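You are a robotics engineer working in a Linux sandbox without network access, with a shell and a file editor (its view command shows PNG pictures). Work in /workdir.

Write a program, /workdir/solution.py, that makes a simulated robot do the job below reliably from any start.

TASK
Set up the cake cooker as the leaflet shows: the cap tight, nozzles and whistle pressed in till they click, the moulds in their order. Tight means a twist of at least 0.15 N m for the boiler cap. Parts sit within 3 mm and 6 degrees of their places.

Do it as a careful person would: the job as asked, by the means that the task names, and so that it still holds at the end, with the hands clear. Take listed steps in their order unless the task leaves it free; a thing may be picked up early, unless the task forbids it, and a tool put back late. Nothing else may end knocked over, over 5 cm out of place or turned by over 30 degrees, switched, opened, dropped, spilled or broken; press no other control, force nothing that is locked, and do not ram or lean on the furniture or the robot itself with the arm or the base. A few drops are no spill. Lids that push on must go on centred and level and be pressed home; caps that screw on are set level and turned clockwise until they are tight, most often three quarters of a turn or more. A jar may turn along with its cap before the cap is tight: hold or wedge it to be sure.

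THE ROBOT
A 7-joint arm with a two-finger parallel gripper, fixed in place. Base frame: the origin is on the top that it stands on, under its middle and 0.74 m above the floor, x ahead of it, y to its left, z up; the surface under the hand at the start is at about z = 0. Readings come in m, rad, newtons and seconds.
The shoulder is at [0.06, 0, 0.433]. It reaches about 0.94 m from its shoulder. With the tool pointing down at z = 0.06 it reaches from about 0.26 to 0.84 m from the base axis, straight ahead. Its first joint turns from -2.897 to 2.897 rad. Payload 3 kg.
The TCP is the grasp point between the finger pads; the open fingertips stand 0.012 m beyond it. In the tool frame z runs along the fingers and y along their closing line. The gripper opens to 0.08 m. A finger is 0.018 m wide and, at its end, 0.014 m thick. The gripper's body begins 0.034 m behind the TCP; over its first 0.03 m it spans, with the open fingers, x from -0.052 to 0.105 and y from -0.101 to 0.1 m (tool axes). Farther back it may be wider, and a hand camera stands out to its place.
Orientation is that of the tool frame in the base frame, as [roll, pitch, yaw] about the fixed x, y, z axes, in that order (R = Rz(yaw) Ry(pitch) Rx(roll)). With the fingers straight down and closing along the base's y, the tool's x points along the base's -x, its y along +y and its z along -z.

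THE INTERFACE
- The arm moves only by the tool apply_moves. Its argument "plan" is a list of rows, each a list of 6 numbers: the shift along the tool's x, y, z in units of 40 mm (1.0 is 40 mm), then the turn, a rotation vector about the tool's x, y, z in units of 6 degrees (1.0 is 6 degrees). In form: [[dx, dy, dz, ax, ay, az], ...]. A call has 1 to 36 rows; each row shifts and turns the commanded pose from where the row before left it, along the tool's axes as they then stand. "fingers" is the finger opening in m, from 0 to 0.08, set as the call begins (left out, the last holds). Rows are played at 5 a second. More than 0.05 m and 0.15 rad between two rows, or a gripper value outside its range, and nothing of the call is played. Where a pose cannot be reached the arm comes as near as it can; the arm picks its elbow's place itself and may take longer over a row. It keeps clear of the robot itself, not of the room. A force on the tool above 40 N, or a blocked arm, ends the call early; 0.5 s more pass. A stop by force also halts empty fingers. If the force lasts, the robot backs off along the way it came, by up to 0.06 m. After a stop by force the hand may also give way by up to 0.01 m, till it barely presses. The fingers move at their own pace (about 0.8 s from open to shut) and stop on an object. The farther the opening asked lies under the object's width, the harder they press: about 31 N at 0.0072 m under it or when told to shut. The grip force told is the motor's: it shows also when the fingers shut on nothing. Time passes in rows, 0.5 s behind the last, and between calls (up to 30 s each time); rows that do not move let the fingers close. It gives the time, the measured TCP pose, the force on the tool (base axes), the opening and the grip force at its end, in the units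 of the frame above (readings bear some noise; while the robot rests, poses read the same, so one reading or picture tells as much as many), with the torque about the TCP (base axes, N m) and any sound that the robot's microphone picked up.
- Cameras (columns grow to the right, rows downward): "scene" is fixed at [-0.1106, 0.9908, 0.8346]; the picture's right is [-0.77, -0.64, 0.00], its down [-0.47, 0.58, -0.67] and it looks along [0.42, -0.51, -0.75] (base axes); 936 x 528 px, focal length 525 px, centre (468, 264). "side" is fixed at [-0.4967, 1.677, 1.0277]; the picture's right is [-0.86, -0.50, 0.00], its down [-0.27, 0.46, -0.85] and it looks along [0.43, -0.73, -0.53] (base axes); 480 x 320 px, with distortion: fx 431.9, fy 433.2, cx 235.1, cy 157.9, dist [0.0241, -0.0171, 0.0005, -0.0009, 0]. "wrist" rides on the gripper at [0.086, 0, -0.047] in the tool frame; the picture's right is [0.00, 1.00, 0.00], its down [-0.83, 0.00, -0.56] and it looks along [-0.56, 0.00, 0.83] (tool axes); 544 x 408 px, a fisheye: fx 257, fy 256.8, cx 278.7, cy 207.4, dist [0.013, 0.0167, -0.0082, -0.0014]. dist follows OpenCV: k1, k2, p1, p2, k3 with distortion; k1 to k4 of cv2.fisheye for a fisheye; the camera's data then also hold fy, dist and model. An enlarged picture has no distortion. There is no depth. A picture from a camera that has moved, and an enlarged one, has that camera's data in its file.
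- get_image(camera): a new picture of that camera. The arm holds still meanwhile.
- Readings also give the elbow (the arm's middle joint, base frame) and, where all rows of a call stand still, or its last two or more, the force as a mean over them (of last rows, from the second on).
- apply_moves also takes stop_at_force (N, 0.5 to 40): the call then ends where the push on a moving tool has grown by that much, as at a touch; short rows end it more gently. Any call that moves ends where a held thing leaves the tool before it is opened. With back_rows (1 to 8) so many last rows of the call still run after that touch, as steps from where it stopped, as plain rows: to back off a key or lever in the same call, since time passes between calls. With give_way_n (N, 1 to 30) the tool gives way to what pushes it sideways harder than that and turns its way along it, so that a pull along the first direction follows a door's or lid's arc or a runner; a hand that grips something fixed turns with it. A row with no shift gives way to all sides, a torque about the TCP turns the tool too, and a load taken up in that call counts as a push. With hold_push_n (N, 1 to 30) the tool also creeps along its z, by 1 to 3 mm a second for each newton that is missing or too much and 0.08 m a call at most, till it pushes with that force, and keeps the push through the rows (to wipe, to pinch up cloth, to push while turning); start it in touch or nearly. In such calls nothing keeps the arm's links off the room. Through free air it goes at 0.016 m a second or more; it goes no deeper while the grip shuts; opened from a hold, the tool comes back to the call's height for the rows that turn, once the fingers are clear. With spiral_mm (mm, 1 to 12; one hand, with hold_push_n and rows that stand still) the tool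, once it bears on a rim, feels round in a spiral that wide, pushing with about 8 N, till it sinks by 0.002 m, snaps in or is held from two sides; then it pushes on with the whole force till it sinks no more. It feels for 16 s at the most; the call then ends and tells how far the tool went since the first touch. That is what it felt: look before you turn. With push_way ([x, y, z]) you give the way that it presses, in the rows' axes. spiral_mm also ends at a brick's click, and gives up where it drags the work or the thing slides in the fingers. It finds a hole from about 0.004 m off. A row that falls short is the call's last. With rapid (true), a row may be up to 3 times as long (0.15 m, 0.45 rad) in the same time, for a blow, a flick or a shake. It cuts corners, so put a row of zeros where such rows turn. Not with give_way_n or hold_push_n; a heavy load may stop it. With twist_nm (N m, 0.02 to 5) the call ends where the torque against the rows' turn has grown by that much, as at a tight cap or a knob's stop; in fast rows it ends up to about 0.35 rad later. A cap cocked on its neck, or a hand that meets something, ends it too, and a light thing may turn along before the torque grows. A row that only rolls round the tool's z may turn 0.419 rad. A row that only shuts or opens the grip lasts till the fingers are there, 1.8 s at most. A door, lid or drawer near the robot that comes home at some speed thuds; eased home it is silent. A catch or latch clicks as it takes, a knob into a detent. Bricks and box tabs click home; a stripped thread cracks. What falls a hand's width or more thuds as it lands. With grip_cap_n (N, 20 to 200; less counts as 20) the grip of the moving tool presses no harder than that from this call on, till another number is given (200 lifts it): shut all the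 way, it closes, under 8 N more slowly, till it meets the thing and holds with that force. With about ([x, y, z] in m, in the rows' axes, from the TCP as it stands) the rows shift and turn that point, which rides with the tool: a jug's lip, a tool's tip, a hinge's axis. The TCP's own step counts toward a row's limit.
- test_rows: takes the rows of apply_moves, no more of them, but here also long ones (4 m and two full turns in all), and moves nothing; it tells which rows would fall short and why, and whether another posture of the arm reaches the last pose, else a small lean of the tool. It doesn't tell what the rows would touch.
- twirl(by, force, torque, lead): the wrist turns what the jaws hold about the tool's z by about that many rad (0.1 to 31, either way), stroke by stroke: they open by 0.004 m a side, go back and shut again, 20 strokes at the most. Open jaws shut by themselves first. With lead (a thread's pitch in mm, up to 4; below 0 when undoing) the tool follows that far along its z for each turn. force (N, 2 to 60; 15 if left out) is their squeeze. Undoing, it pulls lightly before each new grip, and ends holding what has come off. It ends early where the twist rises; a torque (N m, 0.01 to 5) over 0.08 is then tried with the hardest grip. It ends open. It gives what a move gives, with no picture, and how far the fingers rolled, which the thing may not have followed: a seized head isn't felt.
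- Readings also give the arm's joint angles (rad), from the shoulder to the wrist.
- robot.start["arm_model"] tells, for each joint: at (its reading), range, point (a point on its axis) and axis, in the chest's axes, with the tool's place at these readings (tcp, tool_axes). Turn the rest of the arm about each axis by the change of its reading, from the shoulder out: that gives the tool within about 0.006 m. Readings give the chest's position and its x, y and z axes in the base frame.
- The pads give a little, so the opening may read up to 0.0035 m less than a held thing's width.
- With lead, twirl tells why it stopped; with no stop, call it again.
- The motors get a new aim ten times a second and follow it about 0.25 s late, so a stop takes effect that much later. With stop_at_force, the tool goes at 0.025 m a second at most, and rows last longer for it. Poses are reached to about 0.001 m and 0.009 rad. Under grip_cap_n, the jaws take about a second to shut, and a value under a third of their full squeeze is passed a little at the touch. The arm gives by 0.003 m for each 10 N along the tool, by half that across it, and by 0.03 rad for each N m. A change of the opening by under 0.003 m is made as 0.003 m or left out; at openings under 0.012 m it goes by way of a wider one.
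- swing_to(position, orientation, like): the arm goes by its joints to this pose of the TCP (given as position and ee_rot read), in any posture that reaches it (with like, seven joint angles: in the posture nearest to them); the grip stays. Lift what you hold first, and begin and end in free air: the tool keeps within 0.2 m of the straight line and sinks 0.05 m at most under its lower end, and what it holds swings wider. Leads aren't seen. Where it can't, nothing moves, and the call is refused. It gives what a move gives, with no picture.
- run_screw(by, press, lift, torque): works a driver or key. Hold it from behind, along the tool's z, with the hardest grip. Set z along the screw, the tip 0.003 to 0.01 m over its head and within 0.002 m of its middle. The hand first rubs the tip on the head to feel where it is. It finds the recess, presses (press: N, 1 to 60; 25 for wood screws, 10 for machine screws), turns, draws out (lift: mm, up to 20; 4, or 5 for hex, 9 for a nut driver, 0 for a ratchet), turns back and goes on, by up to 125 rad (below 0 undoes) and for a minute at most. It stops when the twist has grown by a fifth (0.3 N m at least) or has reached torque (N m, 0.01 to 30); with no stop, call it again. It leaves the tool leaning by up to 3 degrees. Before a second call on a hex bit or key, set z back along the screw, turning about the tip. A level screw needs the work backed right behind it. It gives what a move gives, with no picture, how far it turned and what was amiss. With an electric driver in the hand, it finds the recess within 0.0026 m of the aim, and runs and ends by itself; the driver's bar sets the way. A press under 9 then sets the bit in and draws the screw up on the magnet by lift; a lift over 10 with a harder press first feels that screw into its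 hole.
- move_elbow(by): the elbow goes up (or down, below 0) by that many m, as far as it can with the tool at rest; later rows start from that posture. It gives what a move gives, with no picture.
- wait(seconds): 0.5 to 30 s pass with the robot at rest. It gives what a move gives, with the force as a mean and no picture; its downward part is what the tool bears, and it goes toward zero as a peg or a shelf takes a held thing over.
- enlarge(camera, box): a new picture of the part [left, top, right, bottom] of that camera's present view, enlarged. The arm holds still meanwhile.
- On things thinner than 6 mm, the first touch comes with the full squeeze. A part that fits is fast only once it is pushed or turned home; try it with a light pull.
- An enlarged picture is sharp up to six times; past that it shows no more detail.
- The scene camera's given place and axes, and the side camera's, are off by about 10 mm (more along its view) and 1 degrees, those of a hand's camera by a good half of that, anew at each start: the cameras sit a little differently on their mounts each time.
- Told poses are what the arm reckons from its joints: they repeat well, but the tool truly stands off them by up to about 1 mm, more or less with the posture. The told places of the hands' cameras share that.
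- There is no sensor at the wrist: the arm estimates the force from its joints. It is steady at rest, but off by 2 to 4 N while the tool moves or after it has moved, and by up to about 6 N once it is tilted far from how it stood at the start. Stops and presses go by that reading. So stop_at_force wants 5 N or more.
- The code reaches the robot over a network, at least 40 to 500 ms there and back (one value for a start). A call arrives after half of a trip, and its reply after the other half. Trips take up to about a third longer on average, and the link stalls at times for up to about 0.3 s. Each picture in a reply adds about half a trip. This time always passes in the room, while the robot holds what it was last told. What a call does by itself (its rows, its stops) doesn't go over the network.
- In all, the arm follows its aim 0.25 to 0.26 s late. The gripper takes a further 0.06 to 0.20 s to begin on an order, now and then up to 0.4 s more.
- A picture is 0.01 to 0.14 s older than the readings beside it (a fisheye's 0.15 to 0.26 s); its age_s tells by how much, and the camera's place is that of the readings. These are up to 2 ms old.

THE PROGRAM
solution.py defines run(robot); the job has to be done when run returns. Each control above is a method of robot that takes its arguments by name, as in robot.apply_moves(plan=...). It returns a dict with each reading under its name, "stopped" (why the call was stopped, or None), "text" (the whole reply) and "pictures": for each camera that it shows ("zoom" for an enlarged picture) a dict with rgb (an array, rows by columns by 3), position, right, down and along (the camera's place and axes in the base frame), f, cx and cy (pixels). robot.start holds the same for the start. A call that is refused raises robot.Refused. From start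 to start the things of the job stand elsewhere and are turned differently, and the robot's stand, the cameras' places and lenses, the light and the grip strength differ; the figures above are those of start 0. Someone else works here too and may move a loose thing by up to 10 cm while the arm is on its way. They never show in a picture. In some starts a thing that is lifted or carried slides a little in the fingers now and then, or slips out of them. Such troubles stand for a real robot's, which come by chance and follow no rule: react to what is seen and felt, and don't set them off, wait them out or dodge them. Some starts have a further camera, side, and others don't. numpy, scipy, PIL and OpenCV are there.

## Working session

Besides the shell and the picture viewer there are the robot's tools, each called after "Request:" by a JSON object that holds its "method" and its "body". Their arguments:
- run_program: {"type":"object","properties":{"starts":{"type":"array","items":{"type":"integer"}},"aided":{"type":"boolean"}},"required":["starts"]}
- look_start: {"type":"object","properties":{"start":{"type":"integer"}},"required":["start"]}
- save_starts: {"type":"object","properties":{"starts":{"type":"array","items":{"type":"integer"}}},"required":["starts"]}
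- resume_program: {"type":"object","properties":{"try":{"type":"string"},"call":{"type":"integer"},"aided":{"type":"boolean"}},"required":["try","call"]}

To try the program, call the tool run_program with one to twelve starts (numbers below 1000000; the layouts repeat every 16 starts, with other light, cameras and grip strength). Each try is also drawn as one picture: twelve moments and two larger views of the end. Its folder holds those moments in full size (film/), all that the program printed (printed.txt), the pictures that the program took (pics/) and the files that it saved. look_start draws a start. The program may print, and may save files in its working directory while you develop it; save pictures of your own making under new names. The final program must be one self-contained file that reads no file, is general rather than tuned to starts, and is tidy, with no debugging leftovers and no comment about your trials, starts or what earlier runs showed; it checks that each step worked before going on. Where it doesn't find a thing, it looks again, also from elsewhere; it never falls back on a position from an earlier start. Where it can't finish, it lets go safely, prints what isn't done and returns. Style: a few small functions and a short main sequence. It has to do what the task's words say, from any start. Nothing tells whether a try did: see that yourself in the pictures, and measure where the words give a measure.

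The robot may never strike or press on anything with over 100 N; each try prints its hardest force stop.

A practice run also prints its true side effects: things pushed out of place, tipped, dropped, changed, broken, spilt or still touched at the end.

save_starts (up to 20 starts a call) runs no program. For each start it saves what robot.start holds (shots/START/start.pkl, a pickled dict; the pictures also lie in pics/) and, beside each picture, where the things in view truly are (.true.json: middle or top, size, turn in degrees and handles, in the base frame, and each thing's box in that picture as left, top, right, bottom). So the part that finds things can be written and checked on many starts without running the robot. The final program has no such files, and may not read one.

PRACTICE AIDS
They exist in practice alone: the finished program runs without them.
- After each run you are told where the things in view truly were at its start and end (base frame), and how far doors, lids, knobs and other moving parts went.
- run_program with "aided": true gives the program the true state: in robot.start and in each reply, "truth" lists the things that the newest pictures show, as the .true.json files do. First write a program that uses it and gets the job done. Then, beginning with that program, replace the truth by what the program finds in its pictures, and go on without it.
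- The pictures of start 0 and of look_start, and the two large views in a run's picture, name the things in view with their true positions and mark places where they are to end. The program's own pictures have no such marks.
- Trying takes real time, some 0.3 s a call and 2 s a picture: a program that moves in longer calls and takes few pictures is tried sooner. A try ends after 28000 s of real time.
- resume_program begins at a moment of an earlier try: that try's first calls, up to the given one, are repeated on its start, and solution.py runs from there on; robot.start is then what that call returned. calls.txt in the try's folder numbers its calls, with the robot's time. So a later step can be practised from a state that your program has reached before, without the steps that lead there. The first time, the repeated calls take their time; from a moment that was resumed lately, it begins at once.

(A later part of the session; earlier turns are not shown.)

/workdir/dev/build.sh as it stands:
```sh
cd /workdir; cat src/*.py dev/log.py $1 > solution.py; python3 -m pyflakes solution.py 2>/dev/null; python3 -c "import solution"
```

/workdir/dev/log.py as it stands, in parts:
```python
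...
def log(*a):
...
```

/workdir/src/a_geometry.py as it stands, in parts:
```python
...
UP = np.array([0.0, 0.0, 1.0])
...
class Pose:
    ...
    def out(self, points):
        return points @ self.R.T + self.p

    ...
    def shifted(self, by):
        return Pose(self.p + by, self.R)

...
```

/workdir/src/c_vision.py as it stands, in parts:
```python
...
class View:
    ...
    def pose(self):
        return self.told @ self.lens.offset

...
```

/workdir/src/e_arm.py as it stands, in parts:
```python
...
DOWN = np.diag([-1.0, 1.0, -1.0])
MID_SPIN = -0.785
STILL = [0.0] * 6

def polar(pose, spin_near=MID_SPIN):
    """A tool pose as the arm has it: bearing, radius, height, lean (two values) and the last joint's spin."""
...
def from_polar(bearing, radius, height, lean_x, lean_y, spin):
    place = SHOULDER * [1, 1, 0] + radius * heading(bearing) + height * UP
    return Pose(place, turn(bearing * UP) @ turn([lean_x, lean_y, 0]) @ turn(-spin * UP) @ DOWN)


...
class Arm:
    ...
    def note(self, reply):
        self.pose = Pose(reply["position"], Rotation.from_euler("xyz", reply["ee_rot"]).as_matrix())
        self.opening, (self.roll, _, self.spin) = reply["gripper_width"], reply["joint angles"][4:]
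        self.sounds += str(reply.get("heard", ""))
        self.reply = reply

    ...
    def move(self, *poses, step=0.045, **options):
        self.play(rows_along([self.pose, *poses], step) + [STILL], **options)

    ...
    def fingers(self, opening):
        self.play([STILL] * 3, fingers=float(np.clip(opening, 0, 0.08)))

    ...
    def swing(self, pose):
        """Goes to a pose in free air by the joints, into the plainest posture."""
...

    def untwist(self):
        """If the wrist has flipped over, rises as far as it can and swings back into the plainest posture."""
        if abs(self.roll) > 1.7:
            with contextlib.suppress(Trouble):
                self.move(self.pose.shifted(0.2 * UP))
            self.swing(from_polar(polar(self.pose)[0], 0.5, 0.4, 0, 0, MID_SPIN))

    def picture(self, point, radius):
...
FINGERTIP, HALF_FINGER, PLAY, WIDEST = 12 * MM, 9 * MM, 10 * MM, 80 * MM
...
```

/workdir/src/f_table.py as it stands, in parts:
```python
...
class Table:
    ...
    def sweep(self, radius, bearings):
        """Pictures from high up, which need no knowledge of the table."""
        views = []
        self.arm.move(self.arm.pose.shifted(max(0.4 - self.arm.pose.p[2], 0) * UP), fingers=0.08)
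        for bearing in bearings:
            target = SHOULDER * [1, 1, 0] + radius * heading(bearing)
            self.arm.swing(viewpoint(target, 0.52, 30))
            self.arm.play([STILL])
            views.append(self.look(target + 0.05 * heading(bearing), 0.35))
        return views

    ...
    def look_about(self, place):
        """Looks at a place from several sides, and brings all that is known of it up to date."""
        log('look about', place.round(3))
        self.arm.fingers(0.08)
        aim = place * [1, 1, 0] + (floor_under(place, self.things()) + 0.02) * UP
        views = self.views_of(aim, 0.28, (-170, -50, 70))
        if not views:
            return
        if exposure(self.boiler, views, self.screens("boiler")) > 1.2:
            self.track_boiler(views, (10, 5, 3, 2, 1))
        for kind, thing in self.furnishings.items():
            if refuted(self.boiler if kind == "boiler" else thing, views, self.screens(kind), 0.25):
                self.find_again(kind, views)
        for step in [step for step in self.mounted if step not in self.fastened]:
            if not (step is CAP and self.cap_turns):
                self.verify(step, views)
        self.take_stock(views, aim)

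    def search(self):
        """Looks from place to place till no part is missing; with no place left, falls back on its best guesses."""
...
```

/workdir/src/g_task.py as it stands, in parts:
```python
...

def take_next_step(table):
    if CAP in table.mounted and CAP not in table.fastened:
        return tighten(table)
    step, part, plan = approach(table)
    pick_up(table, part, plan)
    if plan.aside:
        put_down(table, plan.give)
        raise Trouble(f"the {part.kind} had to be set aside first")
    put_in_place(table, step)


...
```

```bash
cd /workdir && cat probes/drop.py; sed -n 60,72p runs/021_start133/log.txt | cut -c1-330
```

```text
# dev probe: lets go of some parts on the way, once each
_rng = None
_todo = None
def _travel(self, pose, old=Table.travel):
    global _rng, _todo
    if _rng is None:
        seed = int(abs(self.arm.robot.start['pictures']['scene']['position'][0]) * 1e6)
        _rng = np.random.default_rng(seed)
        _todo = {'lid', str(_rng.choice(MOULDS)), str(_rng.choice(['cap', 'whistle'])), str(_rng.choice(['cap', 'pusher'] + MOULDS))}
        log('todo', _todo)
    if self.held and self.held.kind in _todo and not self.plan.aside:
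        _todo.remove(self.held.kind)
        way = self.way_to(pose)
        k = int(_rng.integers(1, len(way) - 1))
        self.arm.move(*way[:k], step=0.03)
        rows = rows_along([self.arm.pose, way[k]], 0.03)
        self.arm.play(rows, fingers=0.08)
        self.arm.fingers(0)
        raise Trouble('DROPPED ' + self.held.kind)
    return old(self, pose)
Table.travel = _travel
   look about [0.326 0.231 0.157]
      . t=119.0 n=3 {'fingers': 0.08} p=[0.326, 0.2314, 0.2167] F=[-0.4, -0.8, -0.6] T=[0.27, 0.0, -0.07] w=0.0798 q=[2.4, 0.4, -1.6, 2.7, 0.8, 0.8, -0.1] 
      . t=121.8 n=6 {'fingers': 0.08} p=[0.3267, 0.2318, 0.3193] F=[-0.7, -0.6, 0.5] T=[0.15, -0.06, -0.03] w=0.0798 q=[2.8, 0.6, -2.1, 2.7, 0.6, 1.1, -0.0] {'out of reach, approached as far as the arm can': "row 3 (row 3: the arm would meet the robot's body; short by 0.008 m an"}
   TROUBLE out of reach, approached as far as the arm can [0.327 0.232 0.319] t 121.8
      . t=123.0 n=2  p=[0.3267, 0.2317, 0.319] F=[-0.8, -0.5, 0.7] T=[0.16, -0.07, -0.03] w=0.0798 q=[2.8, 0.6, -2.1, 2.7, 0.6, 1.1, -0.0] 
   look about [0.327 0.232 0.319]
      . t=124.3 n=3 {'fingers': 0.08} p=[0.3267, 0.2317, 0.319] F=[-0.8, -0.6, 0.6] T=[0.16, -0.06, -0.03] w=0.0798 q=[2.8, 0.6, -2.1, 2.7, 0.6, 1.1, -0.0] 
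      . t=126.4 n=3 {'fingers': 0.08} p=[0.3262, 0.2317, 0.3207] F=[-0.7, -0.6, 1.3] T=[0.19, -0.05, -0.06] w=0.0798 q=[2.8, 0.6, -2.1, 2.7, 0.6, 1.1, -0.0] {'out of reach, approached as far as the arm can': "row 1 (row 1: the arm would meet the robot's body; short by 0.039 m an"}
   TROUBLE out of reach, approached as far as the arm can [0.326 0.232 0.321] t 126.4
      . t=127.6 n=2  p=[0.3263, 0.2316, 0.3207] F=[-0.7, -0.6, 1.2] T=[0.19, -0.05, -0.06] w=0.0798 q=[2.8, 0.6, -2.1, 2.7, 0.6, 1.1, -0.0] 
   look about [0.326 0.232 0.321]
      . t=128.9 n=3 {'fingers': 0.08} p=[0.3263, 0.2316, 0.3207] F=[-0.7, -0.6, 1.3] T=[0.19, -0.05, -0.06] w=0.0798 q=[2.8, 0.6, -2.1, 2.7, 0.6, 1.1, -0.0] 
      . t=131.0 n=3 {'fingers': 0.08} p=[0.3263, 0.2316, 0.3207] F=[-0.7, -0.7, 1.3] T=[0.18, -0.05, -0.07] w=0.0798 q=[2.8, 0.6, -2.1, 2.7, 0.6, 1.1, -0.0] {'out of reach, approached as far as the arm can': "row 1 (row 1: the arm would meet the robot's body; short by 0.04 m and"}
```

```bash
cd /workdir && cat > dev/post.py <<'EOF'
import re,sys,glob,ast,numpy as np
for d in sorted(glob.glob('/workdir/runs/%s_*'%sys.argv[1])):
    last=None; out=[]; mx=np.zeros(7); 
    for l in open(d+'/log.txt'):
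        m=re.search(r'q=(\[[^\]]*\])',l)
        if m: last=np.array(ast.literal_eval(m.group(1))); mx=np.maximum(mx,abs(last))
        if 'STEP' in l: out.append('%.1f/%.1f'%(last[1],last[2]))
    print(d[-12:],' '.join(out),'| max',mx[:5])
EOF
python3 dev/post.py 018; python3 dev/post.py 019
```

```text
/018_start80 0.0/-0.1 0.3/-0.7 0.2/-0.0 0.4/0.2 0.2/-0.6 0.4/-0.4 0.4/-0.7 -0.4/-0.6 1.0/-1.1 0.2/-0.6 0.4/-0.9 0.4/-1.2 0.3/-1.5 0.5/-1.1 0.5/-1.2 | max [2.8 1.6 1.7 3.  1.8]
/018_start82 -0.0/-0.2 0.2/-0.3 0.2/-0.3 0.3/-0.5 0.2/-0.6 0.6/-0.8 0.5/-1.0 0.7/-0.5 0.4/-1.3 0.3/0.8 0.2/1.2 -0.1/0.5 0.4/0.4 0.2/0.0 | max [2.5 1.4 1.3 3.  1.4]
/018_start86 -0.2/-0.6 0.1/-1.1 0.1/-1.1 0.1/-0.7 -0.2/-0.9 0.2/-0.8 0.0/-1.1 -0.1/-1.2 -0.0/-0.7 -0.2/-0.5 -0.3/-0.6 -0.8/-1.7 -0.4/-1.4 | max [2.8 1.2 2.7 3.  1.8]
/018_start87 0.8/-0.8 0.2/-1.0 0.1/-0.3 0.2/-0.9 0.6/-0.0 0.7/-0.7 0.6/-0.0 0.7/-0.7 0.6/-0.0 0.7/-0.7 0.6/-0.0 0.8/-0.7 0.6/-0.0 0.8/-0.7 0.6/-0.0 0.8/-0.7 0.6/-0.0 0.8/-0.7 0.6/-0.0 0.8/-0.7 0.6/-0.1 0.8/-0.7 0.6/-0.0 0.8/-0.7 0.6/-0.0 0.8/-0.7 0.6/-0.1 0.8/-0.7 0.6/-0.0 | max [2.1 1.2 1.1 2.9 1.4]
/018_start88 -0.2/-0.6 0.1/-1.7 -0.0/-0.6 0.2/-1.8 0.5/-1.8 0.5/-1.1 0.4/-1.1 0.0/-0.4 0.1/-0.4 -0.1/-0.0 -0.2/0.0 0.2/-0.1 0.0/-0.1 | max [2.7 1.3 1.9 3.  1.6]
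/018_start89 -0.2/0.1 0.3/-0.1 0.4/0.4 -0.1/0.2 | max [2.  1.1 1.2 2.9 1.2]
019_start100 -0.3/-0.9 0.1/-0.6 0.1/-0.3 0.3/-0.9 -0.0/-0.4 0.2/0.0 0.1/-0.1 0.1/-0.1 0.1/-0.0 -0.1/0.1 -0.2/-0.1 0.3/-0.1 0.0/-0.2 | max [2.2 1.2 0.9 3.  1.4]
019_start103 -0.3/-0.9 0.3/-1.1 0.1/-0.4 0.2/-0.9 0.8/-0.8 0.5/-0.6 0.2/-0.1 0.1/-0.3 -0.0/-0.3 0.1/0.1 -0.1/0.1 -0.2/0.1 0.3/0.2 0.0/0.2 | max [2.2 1.5 1.1 3.  1.4]
019_start105 -0.1/-0.6 0.5/-0.8 0.4/-0.2 -0.1/-0.3 0.8/-0.8 0.6/-0.7 0.0/-0.7 0.7/-0.8 0.1/-0.4 0.4/-0.2 0.4/0.5 0.4/0.1 0.4/0.4 0.5/0.6 0.7/0.4 1.0/1.0 0.4/0.8 -0.5/1.4 -0.2/1.5 -0.4/1.9 -0.4/1.5 -0.3/1.9 | max [2.3 1.5 2.5 2.9 1.8]
019_start106 -0.2/-0.6 0.3/-1.1 0.1/-0.1 0.1/-0.7 -0.1/-0.8 0.1/-0.7 -0.0/-1.0 -0.1/-1.0 -0.1/-0.1 -0.2/-0.5 -0.3/-0.6 0.2/-0.6 -0.1/-0.7 | max [1.9 1.  1.1 3.  1.5]
019_start109 -0.3/-0.8 0.5/-1.2 0.1/-0.4 0.1/-0.6 0.0/-1.1 0.2/-0.0 0.1/-0.2 -0.0/-0.1 0.1/0.4 -0.1/0.6 -0.2/0.3 0.3/0.4 0.0/0.4 | max [2.2 1.2 1.2 3.  1.2]
/019_start97 -0.2/-0.7 0.5/-1.1 0.2/-0.4 0.3/-0.8 0.1/-0.9 0.3/-0.7 0.3/-1.0 0.0/-0.9 | max [2.4 1.2 1.8 2.9 2.6]
```

```bash
cd /workdir && python3 - <<'EOF'
import re
p='src/e_arm.py'; s=open(p).read()
s=s.replace('''        self.opening, (self.roll, _, self.spin) = reply["gripper_width"], reply["joint angles"][4:]
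''','''        self.opening, self.joints, self.spin = reply["gripper_width"], reply["joint angles"], reply["joint angles"][6]
''')
s=s.replace('''    def untwist(self):
        """If the wrist has flipped over, rises as far as it can and swings back into the plainest posture."""
        if abs(self.roll) > 1.7:
            with contextlib.suppress(Trouble):
                self.move(self.pose.shifted(0.2 * UP))
            self.swing(from_polar(polar(self.pose)[0], 0.5, 0.4, 0, 0, MID_SPIN))
''','''    def rise(self):
        """Goes straight up into free air, as far as it can."""
        with contextlib.suppress(Trouble):
            self.move(self.pose.shifted(max(FREE_AIR - self.pose.p[2], 0) * UP))

    def untwist(self):
        """If the upper arm or the forearm has rolled far round, swings back into the plainest posture."""
        if abs(self.joints[2]) > 1.4 or abs(self.joints[4]) > 1.7:
            log('untwist', np.round(self.joints, 1))
            self.rise()
            self.swing(from_polar(polar(self.pose)[0], 0.5, FREE_AIR, 0, 0, MID_SPIN))
''')
s=s.replace('''MID_SPIN = -0.785
''','''MID_SPIN, FREE_AIR = -0.785, 0.4
''')
open(p,'w').write(s)
p='src/f_table.py'; s=open(p).read()
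s=s.replace('''        self.arm.move(self.arm.pose.shifted(max(0.4 - self.arm.pose.p[2], 0) * UP), fingers=0.08)
''','''        self.arm.rise()
        self.arm.fingers(WIDEST)
''')
s=s.replace("self.arm.fingers(0.08)","self.arm.fingers(WIDEST)")
open(p,'w').write(s)
p='src/g_task.py'; s=open(p).read()
s=s.replace('''def take_next_step(table):
''','''def take_next_step(table):
    table.arm.untwist()
''')
open(p,'w').write(s)
EOF
grep -n "roll\b" src/*.py; sh dev/build.sh
```

```text
src/a_geometry.py:110:        sides = np.roll(corners, -1, 0) - corners
```

Request:
{"method": "run_program", "body": {"starts": [142,143,145,156,152,151], "aided": true}}

```text
start 142: the program ran to its end; ended at 720 s after 504 calls; force stops 0; side effects: none; picture: runs/022_start142/film.png
truly, at the start (base frame, m): cake boiler middle [0.32, 0.209, 0.05], turned -73.0 degrees; green bamboo mould middle [0.38, -0.08, 0.038], turned -90.0 degrees; mould lid middle [0.25, 0.0, 0.023], turned -90.0 degrees; pink bamboo mould middle [0.38, -0.16, 0.038], turned -90.0 degrees; mould lid middle [0.25, -0.08, 0.023], turned -90.0 degrees; yellow bamboo mould middle [0.366, 0.001, 0.038], turned 40.0 degrees; mould lid middle [0.25, -0.16, 0.023], turned -90.0 degrees; cake pusher middle [0.45, 0.451, 0.051], turned 161.0 degrees; steam nozzle middle [0.152, 0.607, 0.015], turned 119.0 degrees; steam nozzle middle [0.194, 0.487, 0.024], turned 88.0 degrees; steam nozzle middle [0.21, 0.389, 0.024], turned -14.0 degrees; boiler cap middle [0.35, 0.428, 0.018], turned -74.0 degrees; bamboo whistle middle [0.395, 0.58, 0.059], turned -90.0 degrees; cake cooker leaflet middle [0.581, 0.229, 0.133], turned -90.0 degrees
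truly, at the end (base frame, m): cake boiler middle [0.32, 0.209, 0.05], turned -73.0 degrees; green bamboo mould middle [0.268, 0.271, 0.136], turned 19.0 degrees; mould lid middle [0.267, 0.272, 0.177], turned 22.0 degrees; pink bamboo mould middle [0.29, 0.201, 0.136], turned -19.0 degrees; mould lid middle [0.289, 0.2, 0.177], turned -10.0 degrees; yellow bamboo mould middle [0.311, 0.128, 0.136], turned 51.0 degrees; mould lid middle [0.311, 0.128, 0.177], turned -19.0 degrees; cake pusher middle [0.362, 0.227, 0.127], turned 143.0 degrees; steam nozzle middle [0.311, 0.128, 0.102], turned 109.0 degrees; steam nozzle middle [0.289, 0.2, 0.102], turned 54.0 degrees; steam nozzle middle [0.267, 0.271, 0.102], turned 38.0 degrees; boiler cap middle [0.385, 0.146, 0.096], turned -103.0 degrees; bamboo whistle middle [0.339, 0.304, 0.135], turned -89.0 degrees; cake cooker leaflet middle [0.581, 0.229, 0.133], turned -90.0 degrees; nozzle board middle [0.31, 0.5, 0.013], turned -90.0 degrees; mould tray middle [0.31, -0.08, 0.007], turned -90.0 degrees
The cake cooker is set up.

start 143: the program ran to its end; ended at 634 s after 499 calls; force stops 0; side effects: none; picture: runs/022_start143/film.png
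truly, at the start (base frame, m): cake boiler middle [0.288, 0.319, 0.05], turned -88.0 degrees; green bamboo mould middle [0.38, 0.02, 0.038], turned -90.0 degrees; mould lid middle [0.25, 0.1, 0.023], turned -90.0 degrees; pink bamboo mould middle [0.38, -0.06, 0.038], turned -90.0 degrees; mould lid middle [0.25, 0.02, 0.023], turned -90.0 degrees; yellow bamboo mould middle [0.417, 0.201, 0.034], turned -6.0 degrees; mould lid middle [0.25, -0.06, 0.023], turned -90.0 degrees; cake pusher middle [0.411, 0.575, 0.051], turned 163.0 degrees; steam nozzle middle [0.235, 0.646, 0.024], turned 116.0 degrees; steam nozzle middle [0.128, 0.676, 0.015], turned 99.0 degrees; steam nozzle middle [0.194, 0.555, 0.024], turned -132.0 degrees; boiler cap middle [0.397, 0.499, 0.018], turned -113.0 degrees; bamboo whistle middle [0.395, 0.68, 0.059], turned -90.0 degrees; nozzle board middle [0.31, 0.6, 0.013], turned -90.0 degrees; cake cooker leaflet middle [0.572, 0.313, 0.133], turned -90.0 degrees
truly, at the end (base frame, m): cake boiler middle [0.287, 0.319, 0.05], turned -88.0 degrees; green bamboo mould middle [0.252, 0.393, 0.136], turned -10.0 degrees; mould lid middle [0.252, 0.393, 0.177], turned 1.0 degrees; pink bamboo mould middle [0.255, 0.318, 0.136], turned -29.0 degrees; mould lid middle [0.255, 0.318, 0.177], turned -40.0 degrees; yellow bamboo mould middle [0.257, 0.243, 0.136], turned 24.0 degrees; mould lid middle [0.256, 0.243, 0.177], turned -18.0 degrees; cake pusher middle [0.333, 0.326, 0.127], turned 132.0 degrees; steam nozzle middle [0.255, 0.318, 0.102], turned 55.0 degrees; steam nozzle middle [0.257, 0.243, 0.102], turned 8.0 degrees; steam nozzle middle [0.252, 0.393, 0.102], turned -152.0 degrees; boiler cap middle [0.333, 0.24, 0.096],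 turned -176.0 degrees; bamboo whistle middle [0.33, 0.405, 0.135], turned 179.0 degrees; cake cooker leaflet middle [0.572, 0.313, 0.133], turned -90.0 degrees; nozzle board middle [0.31, 0.6, 0.013], turned -90.0 degrees; mould tray middle [0.31, 0.02, 0.007], turned -90.0 degrees
The cake cooker is set up.

start 145: the program ran to its end; ended at 911 s after 745 calls; force stops 0; side effects: none; picture: runs/022_start145/film.png
truly, at the start (base frame, m): cake boiler middle [0.279, 0.323, 0.05], turned -89.0 degrees; green bamboo mould middle [0.38, 0.02, 0.038], turned -90.0 degrees; mould lid middle [0.25, 0.1, 0.023], turned -90.0 degrees; pink bamboo mould middle [0.38, -0.06, 0.038], turned -90.0 degrees; mould lid middle [0.25, 0.02, 0.023], turned -90.0 degrees; yellow bamboo mould middle [0.347, 0.125, 0.038], turned 171.0 degrees; mould lid middle [0.25, -0.06, 0.023], turned -90.0 degrees; cake pusher middle [0.296, 0.671, 0.051], turned 124.0 degrees; steam nozzle middle [0.194, 0.62, 0.024], turned -167.0 degrees; steam nozzle middle [0.134, 0.711, 0.015], turned 85.0 degrees; steam nozzle middle [0.178, 0.517, 0.024], turned -158.0 degrees; boiler cap middle [0.317, 0.5, 0.018], turned 37.0 degrees; bamboo whistle middle [0.395, 0.68, 0.059], turned -90.0 degrees; nozzle board middle [0.31, 0.6, 0.013], turned -90.0 degrees
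truly, at the end (base frame, m): cake boiler middle [0.28, 0.322, 0.05], turned -89.0 degrees; green bamboo mould middle [0.246, 0.397, 0.136], turned -12.0 degrees; mould lid middle [0.247, 0.397, 0.177], turned 0.0 degrees; pink bamboo mould middle [0.248, 0.323, 0.136], turned -20.0 degrees; mould lid middle [0.247, 0.322, 0.177], turned -40.0 degrees; yellow bamboo mould middle [0.25, 0.248, 0.136], turned 151.0 degrees; mould lid middle [0.25, 0.248, 0.177], turned -13.0 degrees; cake pusher middle [0.326, 0.329, 0.127], turned 106.0 degrees; steam nozzle middle [0.248, 0.322, 0.102], turned -119.0 degrees; steam nozzle middle [0.249, 0.247, 0.102], turned -25.0 degrees; steam nozzle middle [0.247, 0.397, 0.102], turned -168.0 degrees; boiler cap middle [0.325, 0.243, 0.096], turned 24.0 degrees; bamboo whistle middle [0.324, 0.408, 0.135], turned 159.0 degrees; cake cooker leaflet middle [0.581, 0.314, 0.133], turned -89.0 degrees; nozzle board middle [0.31, 0.6, 0.013], turned -90.0 degrees; mould tray middle [0.31, 0.02, 0.007], turned -90.0 degrees
TROUBLE the lid doesn't go into its place [0.25  0.249 0.225] t 687.9
TROUBLE the lid doesn't go into its place [0.25  0.25  0.226] t 790.5
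The cake cooker is set up.

start 156: the program ran to its end; ended at 800 s after 550 calls; force stops 0; side effects: none; picture: runs/022_start156/film.png
truly, at the start (base frame, m): cake boiler middle [0.349, -0.058, 0.05], turned -66.0 degrees; green bamboo mould middle [0.212, -0.325, 0.038], turned -135.0 degrees; mould lid middle [0.177, -0.177, 0.023], turned -135.0 degrees; pink bamboo mould middle [0.156, -0.382, 0.038], turned -135.0 degrees; mould lid middle [0.12, -0.233, 0.023], turned -135.0 degrees; yellow bamboo mould middle [0.261, -0.22, 0.038], turned -146.0 degrees; mould lid middle [0.064, -0.29, 0.023], turned -135.0 degrees; cake pusher middle [0.638, 0.018, 0.051], turned -125.0 degrees; steam nozzle middle [0.491, 0.298, 0.015], turned 33.0 degrees; steam nozzle middle [0.553, 0.225, 0.024], turned 20.0 degrees; steam nozzle middle [0.411, 0.158, 0.024], turned 167.0 degrees; boiler cap middle [0.489, 0.095, 0.018], turned -94.0 degrees; bamboo whistle middle [0.689, 0.131, 0.059], turned -135.0 degrees; cake cooker leaflet middle [0.551, -0.254, 0.133], turned -135.0 degrees; nozzle board middle [0.573, 0.134, 0.013], turned -135.0 degrees
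truly, at the end (base frame, m): cake boiler middle [0.349, -0.058, 0.05], turned -66.0 degrees; green bamboo mould middle [0.289, -0.004, 0.136], turned -54.0 degrees; mould lid middle [0.288, -0.004, 0.177], turned -75.0 degrees; pink bamboo mould middle [0.32, -0.072, 0.136], turned -95.0 degrees; mould lid middle [0.32, -0.071, 0.177], turned -75.0 degrees; yellow bamboo mould middle [0.352, -0.14, 0.136], turned -125.0 degrees; mould lid middle [0.352, -0.14, 0.177], turned -76.0 degrees; cake pusher middle [0.389, -0.035, 0.127], turned -132.0 degrees; steam nozzle middle [0.351, -0.14, 0.102], turned -5.0 degrees; steam nozzle middle [0.32, -0.072, 0.102], turned -104.0 degrees; steam nozzle middle [0.289, -0.003, 0.102], turned 165.0 degrees; boiler cap middle [0.422, -0.113, 0.096], turned -124.0 degrees; bamboo whistle middle [0.356, 0.038, 0.135], turned -144.0 degrees; cake cooker leaflet middle [0.551, -0.254, 0.133], turned -135.0 degrees; nozzle board middle [0.573, 0.134, 0.013], turned -135.0 degrees
The cake cooker is set up.

start 152: the program ran to its end; ended at 685 s after 493 calls; force stops 0; side effects: none; picture: runs/022_start152/film.png
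truly, at the start (base frame, m): cake boiler middle [0.274, 0.265, 0.05], turned -169.0 degrees; green bamboo mould middle [0.38, -0.03, 0.038], turned -90.0 degrees; mould lid middle [0.25, 0.05, 0.023], turned -90.0 degrees; pink bamboo mould middle [0.38, -0.11, 0.038], turned -90.0 degrees; mould lid middle [0.25, -0.03, 0.023], turned -90.0 degrees; yellow bamboo mould middle [0.404, 0.063, 0.038], turned -147.0 degrees; mould lid middle [0.25, -0.11, 0.023], turned -90.0 degrees; cake pusher middle [0.31, 0.53, 0.051], turned -165.0 degrees; steam nozzle middle [0.122, 0.582, 0.015], turned -7.0 degrees; steam nozzle middle [0.197, 0.651, 0.024], turned 158.0 degrees; steam nozzle middle [0.124, 0.648, 0.015], turned -17.0 degrees; boiler cap middle [0.274, 0.467, 0.018], turned 158.0 degrees; bamboo whistle middle [0.381, 0.617, 0.059], turned -90.0 degrees; nozzle board middle [0.295, 0.538, 0.013], turned -90.0 degrees
truly, at the end (base frame, m): cake boiler middle [0.274, 0.265, 0.05], turned -169.0 degrees; green bamboo mould middle [0.342, 0.312, 0.136], turned -42.0 degrees; mould lid middle [0.342, 0.311, 0.177], turned -21.0 degrees; pink bamboo mould middle [0.268, 0.297, 0.136], turned 50.0 degrees; mould lid middle [0.268, 0.296, 0.177], turned -19.0 degrees; yellow bamboo mould middle [0.194, 0.282, 0.136], turned -39.0 degrees; mould lid middle [0.194, 0.282, 0.177], turned 2.0 degrees; cake pusher middle [0.288, 0.221, 0.127], turned -174.0 degrees; steam nozzle middle [0.342, 0.311, 0.102], turned -16.0 degrees; steam nozzle middle [0.268, 0.297, 0.102], turned 0.0 degrees; steam nozzle middle [0.195, 0.282, 0.102], turned 25.0 degrees; boiler cap middle [0.204, 0.206, 0.096], turned 28.0 degrees; bamboo whistle middle [0.367, 0.237, 0.135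], turned -50.0 degrees; cake cooker leaflet middle [0.57, 0.26, 0.133], turned -90.0 degrees; nozzle board middle [0.295, 0.538, 0.013], turned -90.0 degrees; mould tray middle [0.31, -0.03, 0.007], turned -90.0 degrees
The cake cooker is set up.

start 151: the program ran to its end; ended at 770 s after 532 calls; force stops 0; side effects: none; picture: runs/022_start151/film.png
truly, at the start (base frame, m): cake boiler middle [0.27, 0.31, 0.05], turned -90.0 degrees; green bamboo mould middle [0.38, 0.02, 0.038], turned -90.0 degrees; mould lid middle [0.25, 0.1, 0.023], turned -90.0 degrees; pink bamboo mould middle [0.38, -0.06, 0.038], turned -90.0 degrees; mould lid middle [0.25, 0.02, 0.023], turned -90.0 degrees; yellow bamboo mould middle [0.408, 0.374, 0.034], turned -37.0 degrees; mould lid middle [0.25, -0.06, 0.023], turned -90.0 degrees; cake pusher middle [0.503, 0.7, 0.01], turned 83.0 degrees; steam nozzle middle [0.195, 0.71, 0.024], turned 77.0 degrees; steam nozzle middle [0.213, 0.636, 0.024], turned 161.0 degrees; steam nozzle middle [0.19, 0.533, 0.024], turned -175.0 degrees; boiler cap middle [0.432, 0.521, 0.018], turned 113.0 degrees; bamboo whistle middle [0.395, 0.68, 0.059], turned -90.0 degrees; cake cooker leaflet middle [0.584, 0.281, 0.133], turned -91.0 degrees; mould tray middle [0.31, 0.02, 0.007], turned -90.0 degrees; nozzle board middle [0.31, 0.6, 0.013], turned -90.0 degrees
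truly, at the end (base frame, m): cake boiler middle [0.27, 0.31, 0.05], turned -90.0 degrees; green bamboo mould middle [0.238, 0.386, 0.136], turned -9.0 degrees; mould lid middle [0.238, 0.385, 0.177], turned 10.0 degrees; pink bamboo mould middle [0.239, 0.31, 0.136], turned -18.0 degrees; mould lid middle [0.238, 0.309, 0.177], turned -40.0 degrees; yellow bamboo mould middle [0.238, 0.235, 0.136], turned -25.0 degrees; mould lid middle [0.239, 0.236, 0.177], turned -19.0 degrees; cake pusher middle [0.316, 0.314, 0.127], turned 5.0 degrees; steam nozzle middle [0.238, 0.235, 0.102], turned -31.0 degrees; steam nozzle middle [0.238, 0.31, 0.102], turned 121.0 degrees; steam nozzle middle [0.238, 0.385, 0.102], turned -38.0 degrees; boiler cap middle [0.314, 0.23, 0.096], turned 148.0 degrees; bamboo whistle middle [0.316, 0.395, 0.135], turned 170.0 degrees; cake cooker leaflet middle [0.584, 0.281, 0.133], turned -91.0 degrees; nozzle board middle [0.31, 0.6, 0.013], turned -90.0 degrees; mould tray middle [0.31, 0.02, 0.007], turned -90.0 degrees
TROUBLE the pusher had to be set aside first [0.277 0.653 0.087] t 342.2
The cake cooker is set up.
```

```bash
cd /workdir && grep -n -B48 -m1 "TROUBLE the lid" runs/022_start145/log.txt | grep -v dump | cut -c1-200; grep -c untwist runs/022_*/log.txt
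```

```text
572-      . t=658.5 n=12 {'stop_at_force': 7} p=[0.248, 0.2489, 0.2089] F=[1.8, -2.4, -0.4] T=[0.44, 0.53, -0.08] w=0.0139 q=[0.9, 0.1, 0.1, 2.6, -0.1, 1.1, -0.0] {'stopped': 'stopped in row 6: the fo
573-   lowered True [ 0.1  0.4 11.8]
574-      . t=659.5 n=2  p=[0.2488, 0.248, 0.2262] F=[3.3, -2.7, -2.1] T=[0.23, 0.57, -0.22] w=0.0139 q=[0.9, 0.1, 0.1, 2.6, -0.1, 1.1, -0.1] 
576-   examine lid [0.24 0.85 0.05] tilt 0.4 3.7 belief 0.74
578-   boiler [-0.36  0.09 -0.  ] 0.55
579-      . t=661.6 n=4  p=[0.2495, 0.2503, 0.2143] F=[1.7, -3.0, 0.8] T=[0.45, 0.53, -0.06] w=0.0139 q=[0.9, 0.1, 0.1, 2.5, -0.1, 1.2, -0.0] 
580-      . t=663.2 n=12 {'stop_at_force': 7} p=[0.2499, 0.2509, 0.2088] F=[1.8, -2.9, 0.1] T=[0.5, 0.56, -0.07] w=0.0139 q=[0.9, 0.2, 0.1, 2.5, -0.1, 1.1, -0.0] {'stopped': 'stopped in row 5: the for
581-   lowered True [ 0.4  0.4 11.8]
582-      . t=664.2 n=2  p=[0.2494, 0.2484, 0.2263] F=[2.5, -3.5, -0.6] T=[0.45, 0.58, -0.15] w=0.0139 q=[0.9, 0.1, 0.1, 2.5, -0.1, 1.2, -0.0] 
584-   examine lid [0.13 0.76 0.35] tilt 0.1 2.5 belief 0.7
586-   boiler [-0.05  0.22 -0.  ] 0.51
587-      . t=666.1 n=3  p=[0.2499, 0.2476, 0.2139] F=[1.9, -3.6, 0.0] T=[0.59, 0.63, -0.1] w=0.0139 q=[0.9, 0.2, 0.1, 2.5, -0.1, 1.2, -0.0] 
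588-      . t=667.6 n=12 {'stop_at_force': 7} p=[0.2498, 0.2481, 0.2095] F=[3.4, -1.4, 1.9] T=[0.36, 0.65, -0.16] w=0.0139 q=[0.9, 0.2, 0.1, 2.5, -0.1, 1.2, -0.0] {'stopped': 'stopped in row 5: the fo
589-   lowered True [ 0.2  0.3 12.9]
590-      . t=668.5 n=2  p=[0.2494, 0.2497, 0.2257] F=[2.6, -2.4, -1.4] T=[0.48, 0.58, -0.16] w=0.0139 q=[0.9, 0.1, 0.1, 2.5, -0.1, 1.2, -0.0] 
592-   examine lid [ 0.14 -0.69 -0.18] tilt 0.1 0.1 belief 0.69
594-   boiler [ 0.06 -0.36 -0.  ] 0.5
595-      . t=670.5 n=3  p=[0.2508, 0.2485, 0.2135] F=[1.5, -1.4, 0.7] T=[0.25, 0.52, -0.01] w=0.0139 q=[0.9, 0.2, 0.1, 2.5, -0.1, 1.2, -0.0] 
596-      . t=671.6 n=3  p=[0.2512, 0.25, 0.2139] F=[2.7, -2.1, -0.9] T=[0.32, 0.56, -0.02] w=0.0139 q=[0.9, 0.2, 0.1, 2.5, -0.1, 1.2, -0.0] 
597-      . t=673.1 n=12 {'stop_at_force': 7} p=[0.2517, 0.2508, 0.2093] F=[2.5, -2.2, -1.2] T=[0.18, 0.62, -0.18] w=0.0139 q=[0.9, 0.2, 0.1, 2.5, -0.1, 1.2, -0.0] {'stopped': 'stopped in row 5: the f
598-   lowered True [ 0.6  1.2 12.5]
599-      . t=674.1 n=2  p=[0.2499, 0.2491, 0.2267] F=[3.2, -2.8, -1.6] T=[0.39, 0.65, -0.33] w=0.0139 q=[0.9, 0.1, 0.1, 2.5, -0.1, 1.2, -0.0] 
601-   examine lid [-0.13  0.5  -0.27] tilt 0.1 0.7 belief 0.69
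603-   boiler [ 0.09  0.21 -0.  ] 0.47
604-      . t=676.0 n=3  p=[0.2476, 0.2492, 0.2133] F=[1.4, -2.5, 0.8] T=[0.42, 0.56, -0.07] w=0.0139 q=[0.9, 0.2, 0.1, 2.5, -0.1, 1.2, -0.0] 
605-      . t=677.2 n=3  p=[0.2486, 0.2501, 0.214] F=[1.3, -1.7, 0.6] T=[0.33, 0.47, -0.07] w=0.0139 q=[0.9, 0.2, 0.1, 2.5, -0.1, 1.2, -0.0] 
606-      . t=678.3 n=3  p=[0.2473, 0.2493, 0.2142] F=[3.1, -2.3, 0.4] T=[0.49, 0.62, -0.16] w=0.0139 q=[0.9, 0.2, 0.1, 2.5, -0.1, 1.2, -0.0] 
607-      . t=679.9 n=12 {'stop_at_force': 7} p=[0.2485, 0.2494, 0.2089] F=[3.5, -3.1, 0.1] T=[0.51, 0.62, -0.27] w=0.0139 q=[0.9, 0.2, 0.1, 2.5, -0.1, 1.2, -0.0] {'stopped': 'stopped in row 5: the fo
608-   lowered True [ 0.4 -0.1 11.8]
609-      . t=680.9 n=2  p=[0.249, 0.2497, 0.2259] F=[1.9, -1.5, -1.2] T=[0.27, 0.58, -0.1] w=0.0139 q=[0.9, 0.1, 0.1, 2.5, -0.1, 1.2, -0.0] 
611-   examine lid [0.13 0.25 0.59] tilt 0.2 1.5 belief 0.71
613-   boiler [-0.2  -0.06 -0.  ] 0.42
614-      . t=682.8 n=3  p=[0.2495, 0.2501, 0.2135] F=[2.8, -2.5, 1.1] T=[0.5, 0.65, -0.14] w=0.0139 q=[0.9, 0.2, 0.1, 2.5, -0.1, 1.2, -0.0] 
615-      . t=684.0 n=3  p=[0.2505, 0.2511, 0.2134] F=[1.6, -3.5, 0.9] T=[0.55, 0.43, -0.11] w=0.0139 q=[0.9, 0.2, 0.1, 2.5, -0.1, 1.2, -0.0] 
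616-      . t=685.1 n=3  p=[0.2496, 0.2517, 0.2135] F=[3.0, -2.3, 1.3] T=[0.44, 0.49, -0.2] w=0.0139 q=[0.9, 0.2, 0.1, 2.5, -0.1, 1.2, -0.0] 
617-      . t=686.9 n=12 {'stop_at_force': 7} p=[0.2499, 0.2519, 0.207] F=[3.4, -2.2, 0.6] T=[0.5, 0.61, -0.21] w=0.0139 q=[0.9, 0.2, 0.1, 2.5, -0.1, 1.2, -0.0] {'stopped': 'stopped in row 6: the forc
618-   lowered True [ 0.1  0.8 10.6]
619-      . t=687.9 n=2  p=[0.2495, 0.2493, 0.2254] F=[3.0, -1.1, -0.5] T=[0.29, 0.69, -0.24] w=0.0139 q=[0.9, 0.2, 0.1, 2.5, -0.1, 1.3, -0.0] 
620:   TROUBLE the lid doesn't go into its place [0.25  0.249 0.225] t 687.9
runs/022_start142/log.txt:1
runs/022_start143/log.txt:1
runs/022_start145/log.txt:1
runs/022_start151/log.txt:0
runs/022_start152/log.txt:0
runs/022_start156/log.txt:0
```

```bash
cd /workdir && awk '/STEP lid/{n++} n>=3' runs/022_start145/log.txt | grep -v -E "dump|^      \. " | cut -c1-160
```

```text
   STEP lid t 617.4 cpu 42
   plan lid False 1.13 [-0.31  0.2   0.05 -0.09  0.52 -0.17] [ 0.92  0.31  0.2  -0.1   0.51 -0.19] 0.025
   examine lid [ 0.14 -0.37 -1.27] tilt 0.0 0.0 belief 0.94
   examine lid [ 0.69 -0.39  0.17] tilt 0.3 0.5 belief 0.82
   boiler [ 0.61 -0.22 -0.  ] 0.48
   examine lid [-0.35  0.1  -0.07] tilt 0.2 0.2 belief 0.84
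   boiler [-0.23  0.18 -0.  ] 0.55
   lowered True [ 0.4  0.4 10.1]
   examine lid [ 0.2   1.04 -0.  ] tilt 0.1 4.3 belief 0.79
   boiler [ 0.2   0.01 -0.  ] 0.54
   lowered True [ 0.   0.9 11.7]
   examine lid [0.12 0.35 0.16] tilt 0.2 1.4 belief 0.82
   boiler [ 0.13  0.04 -0.  ] 0.52
   lowered True [ 0.1  0.4 11.8]
   examine lid [0.24 0.85 0.05] tilt 0.4 3.7 belief 0.74
   boiler [-0.36  0.09 -0.  ] 0.55
   lowered True [ 0.4  0.4 11.8]
   examine lid [0.13 0.76 0.35] tilt 0.1 2.5 belief 0.7
   boiler [-0.05  0.22 -0.  ] 0.51
   lowered True [ 0.2  0.3 12.9]
   examine lid [ 0.14 -0.69 -0.18] tilt 0.1 0.1 belief 0.69
   boiler [ 0.06 -0.36 -0.  ] 0.5
   lowered True [ 0.6  1.2 12.5]
   examine lid [-0.13  0.5  -0.27] tilt 0.1 0.7 belief 0.69
   boiler [ 0.09  0.21 -0.  ] 0.47
   lowered True [ 0.4 -0.1 11.8]
   examine lid [0.13 0.25 0.59] tilt 0.2 1.5 belief 0.71
   boiler [-0.2  -0.06 -0.  ] 0.42
   lowered True [ 0.1  0.8 10.6]
   TROUBLE the lid doesn't go into its place [0.25  0.249 0.225] t 687.9
   look about [0.25  0.249 0.225]
   boiler [-0.43 -0.37  0.  ] 0.61
   verify pusher [ 0.5  0.2 -0.3] 0.2 0.83 2.65
   verify green mould [-1.   0.   0.6] 0.7 0.72 0.43
   verify pink mould [0.  0.6 0.5] 0.5 0.69 0.37
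   verify yellow mould [0.7 1.4 0.8] 2.9 0.87 3.0
   verify lid [ 0.  -0.   1.1] 0.7 0.9 2.81
   verify lid [-0.2 -0.3  1. ] 0.2 0.91 3.0
   found lid [ 0.2507 -0.0617  0.0226] 0 0.79 False
   STEP lid t 717.5 cpu 52
   plan lid False 1.12 [-0.31  0.2   0.04 -0.1   0.51 -0.2 ] [ 0.92  0.31  0.2  -0.1   0.51 -0.19] 0.025
   examine lid [ 1.2   0.04 -0.43] tilt 0.0 0.0 belief 0.93
   examine lid [-0.58 -1.26  0.04] tilt 0.1 0.0 belief 0.79
   boiler [ 0.57  0.01 -0.  ] 0.45
   examine lid [0.26 0.15 0.19] tilt 0.2 0.2 belief 0.8
   boiler [ 0.02  0.34 -0.  ] 0.52
   lowered True [ 0.2  0.  11.5]
   examine lid [0.32 1.13 0.24] tilt 0.4 5.0 belief 0.82
   boiler [ 0.04 -0.13  0.  ] 0.47
   lowered True [-0.2  0.7 12.3]
   examine lid [-0.05  0.06 -0.08] tilt 0.3 0.3 belief 0.78
   boiler [0.02 0.1  0.  ] 0.51
   lowered True [ 0.1  0.9 11.8]
   examine lid [0.3  0.52 0.38] tilt 0.4 2.1 belief 0.76
   boiler [-0.08  0.03  0.  ] 0.56
   lowered True [ 0.8  0.8 11.2]
   examine lid [ 0.02  0.68 -0.19] tilt 0.1 3.1 belief 0.73
   boiler [-0.14 -0.01  0.  ] 0.47
   lowered True [-0.2  0.2 12.3]
   examine lid [0.58 0.24 0.08] tilt 0.3 1.5 belief 0.73
   boiler [ 0.3   0.03 -0.  ] 0.46
   lowered True [ 0.3  0.3 12.6]
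   examine lid [0.07 0.21 0.25] tilt 0.3 0.2 belief 0.7
   boiler [-0.04  0.09 -0.  ] 0.45
   lowered True [ 0.6  0.3 12.1]
   examine lid [-0.14  0.05 -0.01] tilt 0.3 1.8 belief 0.68
   boiler [-0.09  0.02 -0.  ] 0.42
   lowered True [ 0.4  0.1 11.2]
   TROUBLE the lid doesn't go into its place [0.25  0.25  0.226] t 790.5
   look about [0.25  0.25  0.226]
   boiler [-0.51 -0.43  0.  ] 0.61
   verify pusher [ 0.4  0.4 -0.2] 0.2 0.83 2.65
   verify green mould [-0.9  0.1  0.1] 0.7 0.72 0.42
   verify pink mould [0.1 0.5 0.4] 0.4 0.7 0.37
   verify yellow mould [0.6 1.3 0.8] 2.9 0.88 3.0
   verify lid [0.1 0.1 0.5] 0.7 0.9 2.85
   verify lid [-0.2 -0.3  0.8] 0.1 0.91 3.0
   found lid [ 0.2534 -0.0592  0.0248] 0 0.78 False
   STEP lid t 821.0 cpu 61
   plan lid False 1.07 [-0.3   0.2   0.05 -0.1   0.51 -0.19] [ 0.92  0.31  0.2  -0.1   0.51 -0.19] 0.025
   examine lid [ 1.02 -2.21 -2.54] tilt 0.0 0.0 belief 0.93
   examine lid [ 0.24  0.35 -0.31] tilt 0.3 1.0 belief 0.8
   boiler [ 0.53  0.21 -0.  ] 0.47
   examine lid [ 0.14 -0.06 -0.17] tilt 0.2 0.2 belief 0.83
   boiler [ 0.1   0.18 -0.  ] 0.49
   lowered True [ 0.3 -0.  10.9]
   examine lid [ 0.44  1.68 -0.16] tilt 0.3 5.4 belief 0.8
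   boiler [-0.12 -0.01 -0.  ] 0.54
   lowered True [ 0.2  0.2 11.1]
   examine lid [0.02 0.42 0.72] tilt 0.0 3.0 belief 0.78
   boiler [ 0.06 -0.1  -0.  ] 0.5
   lowered True [-0.1  0.  11.4]
   examine lid [0.85 0.82 0.36] tilt 0.2 4.7 belief 0.73
   boiler [0.03 0.11 0.  ] 0.51
   lowered True [ 0.1 -0.1 11. ]
   examine lid [0.99 1.22 0.45] tilt 0.2 3.3 belief 0.64
   boiler [-0.21  0.13 -0.  ] 0.4
   lowered True [ 0.1  0.5 11.8]
   examine lid [ 0.71  1.21 -3.95] tilt 0.4 4.5 belief 0.49
   boiler [ 0.15 -0.09 -0.  ] 0.42
   lowered True [-0.1 -0.1 -0.5]
   examine lid [1.31 1.09 0.58] tilt 0.0 1.6 belief 0.92
   look about [0.28  0.323 0.042]
   boiler [-0.61 -0.73  0.  ] 0.7
   verify pusher [0.4 0.2 0.2] 0.1 0.78 2.55
   verify green mould [-1.1  0.1  0.6] 0.8 0.67 0.43
   verify pink mould [-0.2  1.   0.1] 0.8 0.67 0.37
   verify yellow mould [0.3 0.9 1.4] 1.3 0.59 0.42
   verify lid [0. 0. 1.] 0.8 0.91 3.0
   verify lid [-0.4 -0.3  1.1] 0.1 0.91 3.0
   verify lid [0.9 1.  1.5] 1.4 0.89 3.0
```

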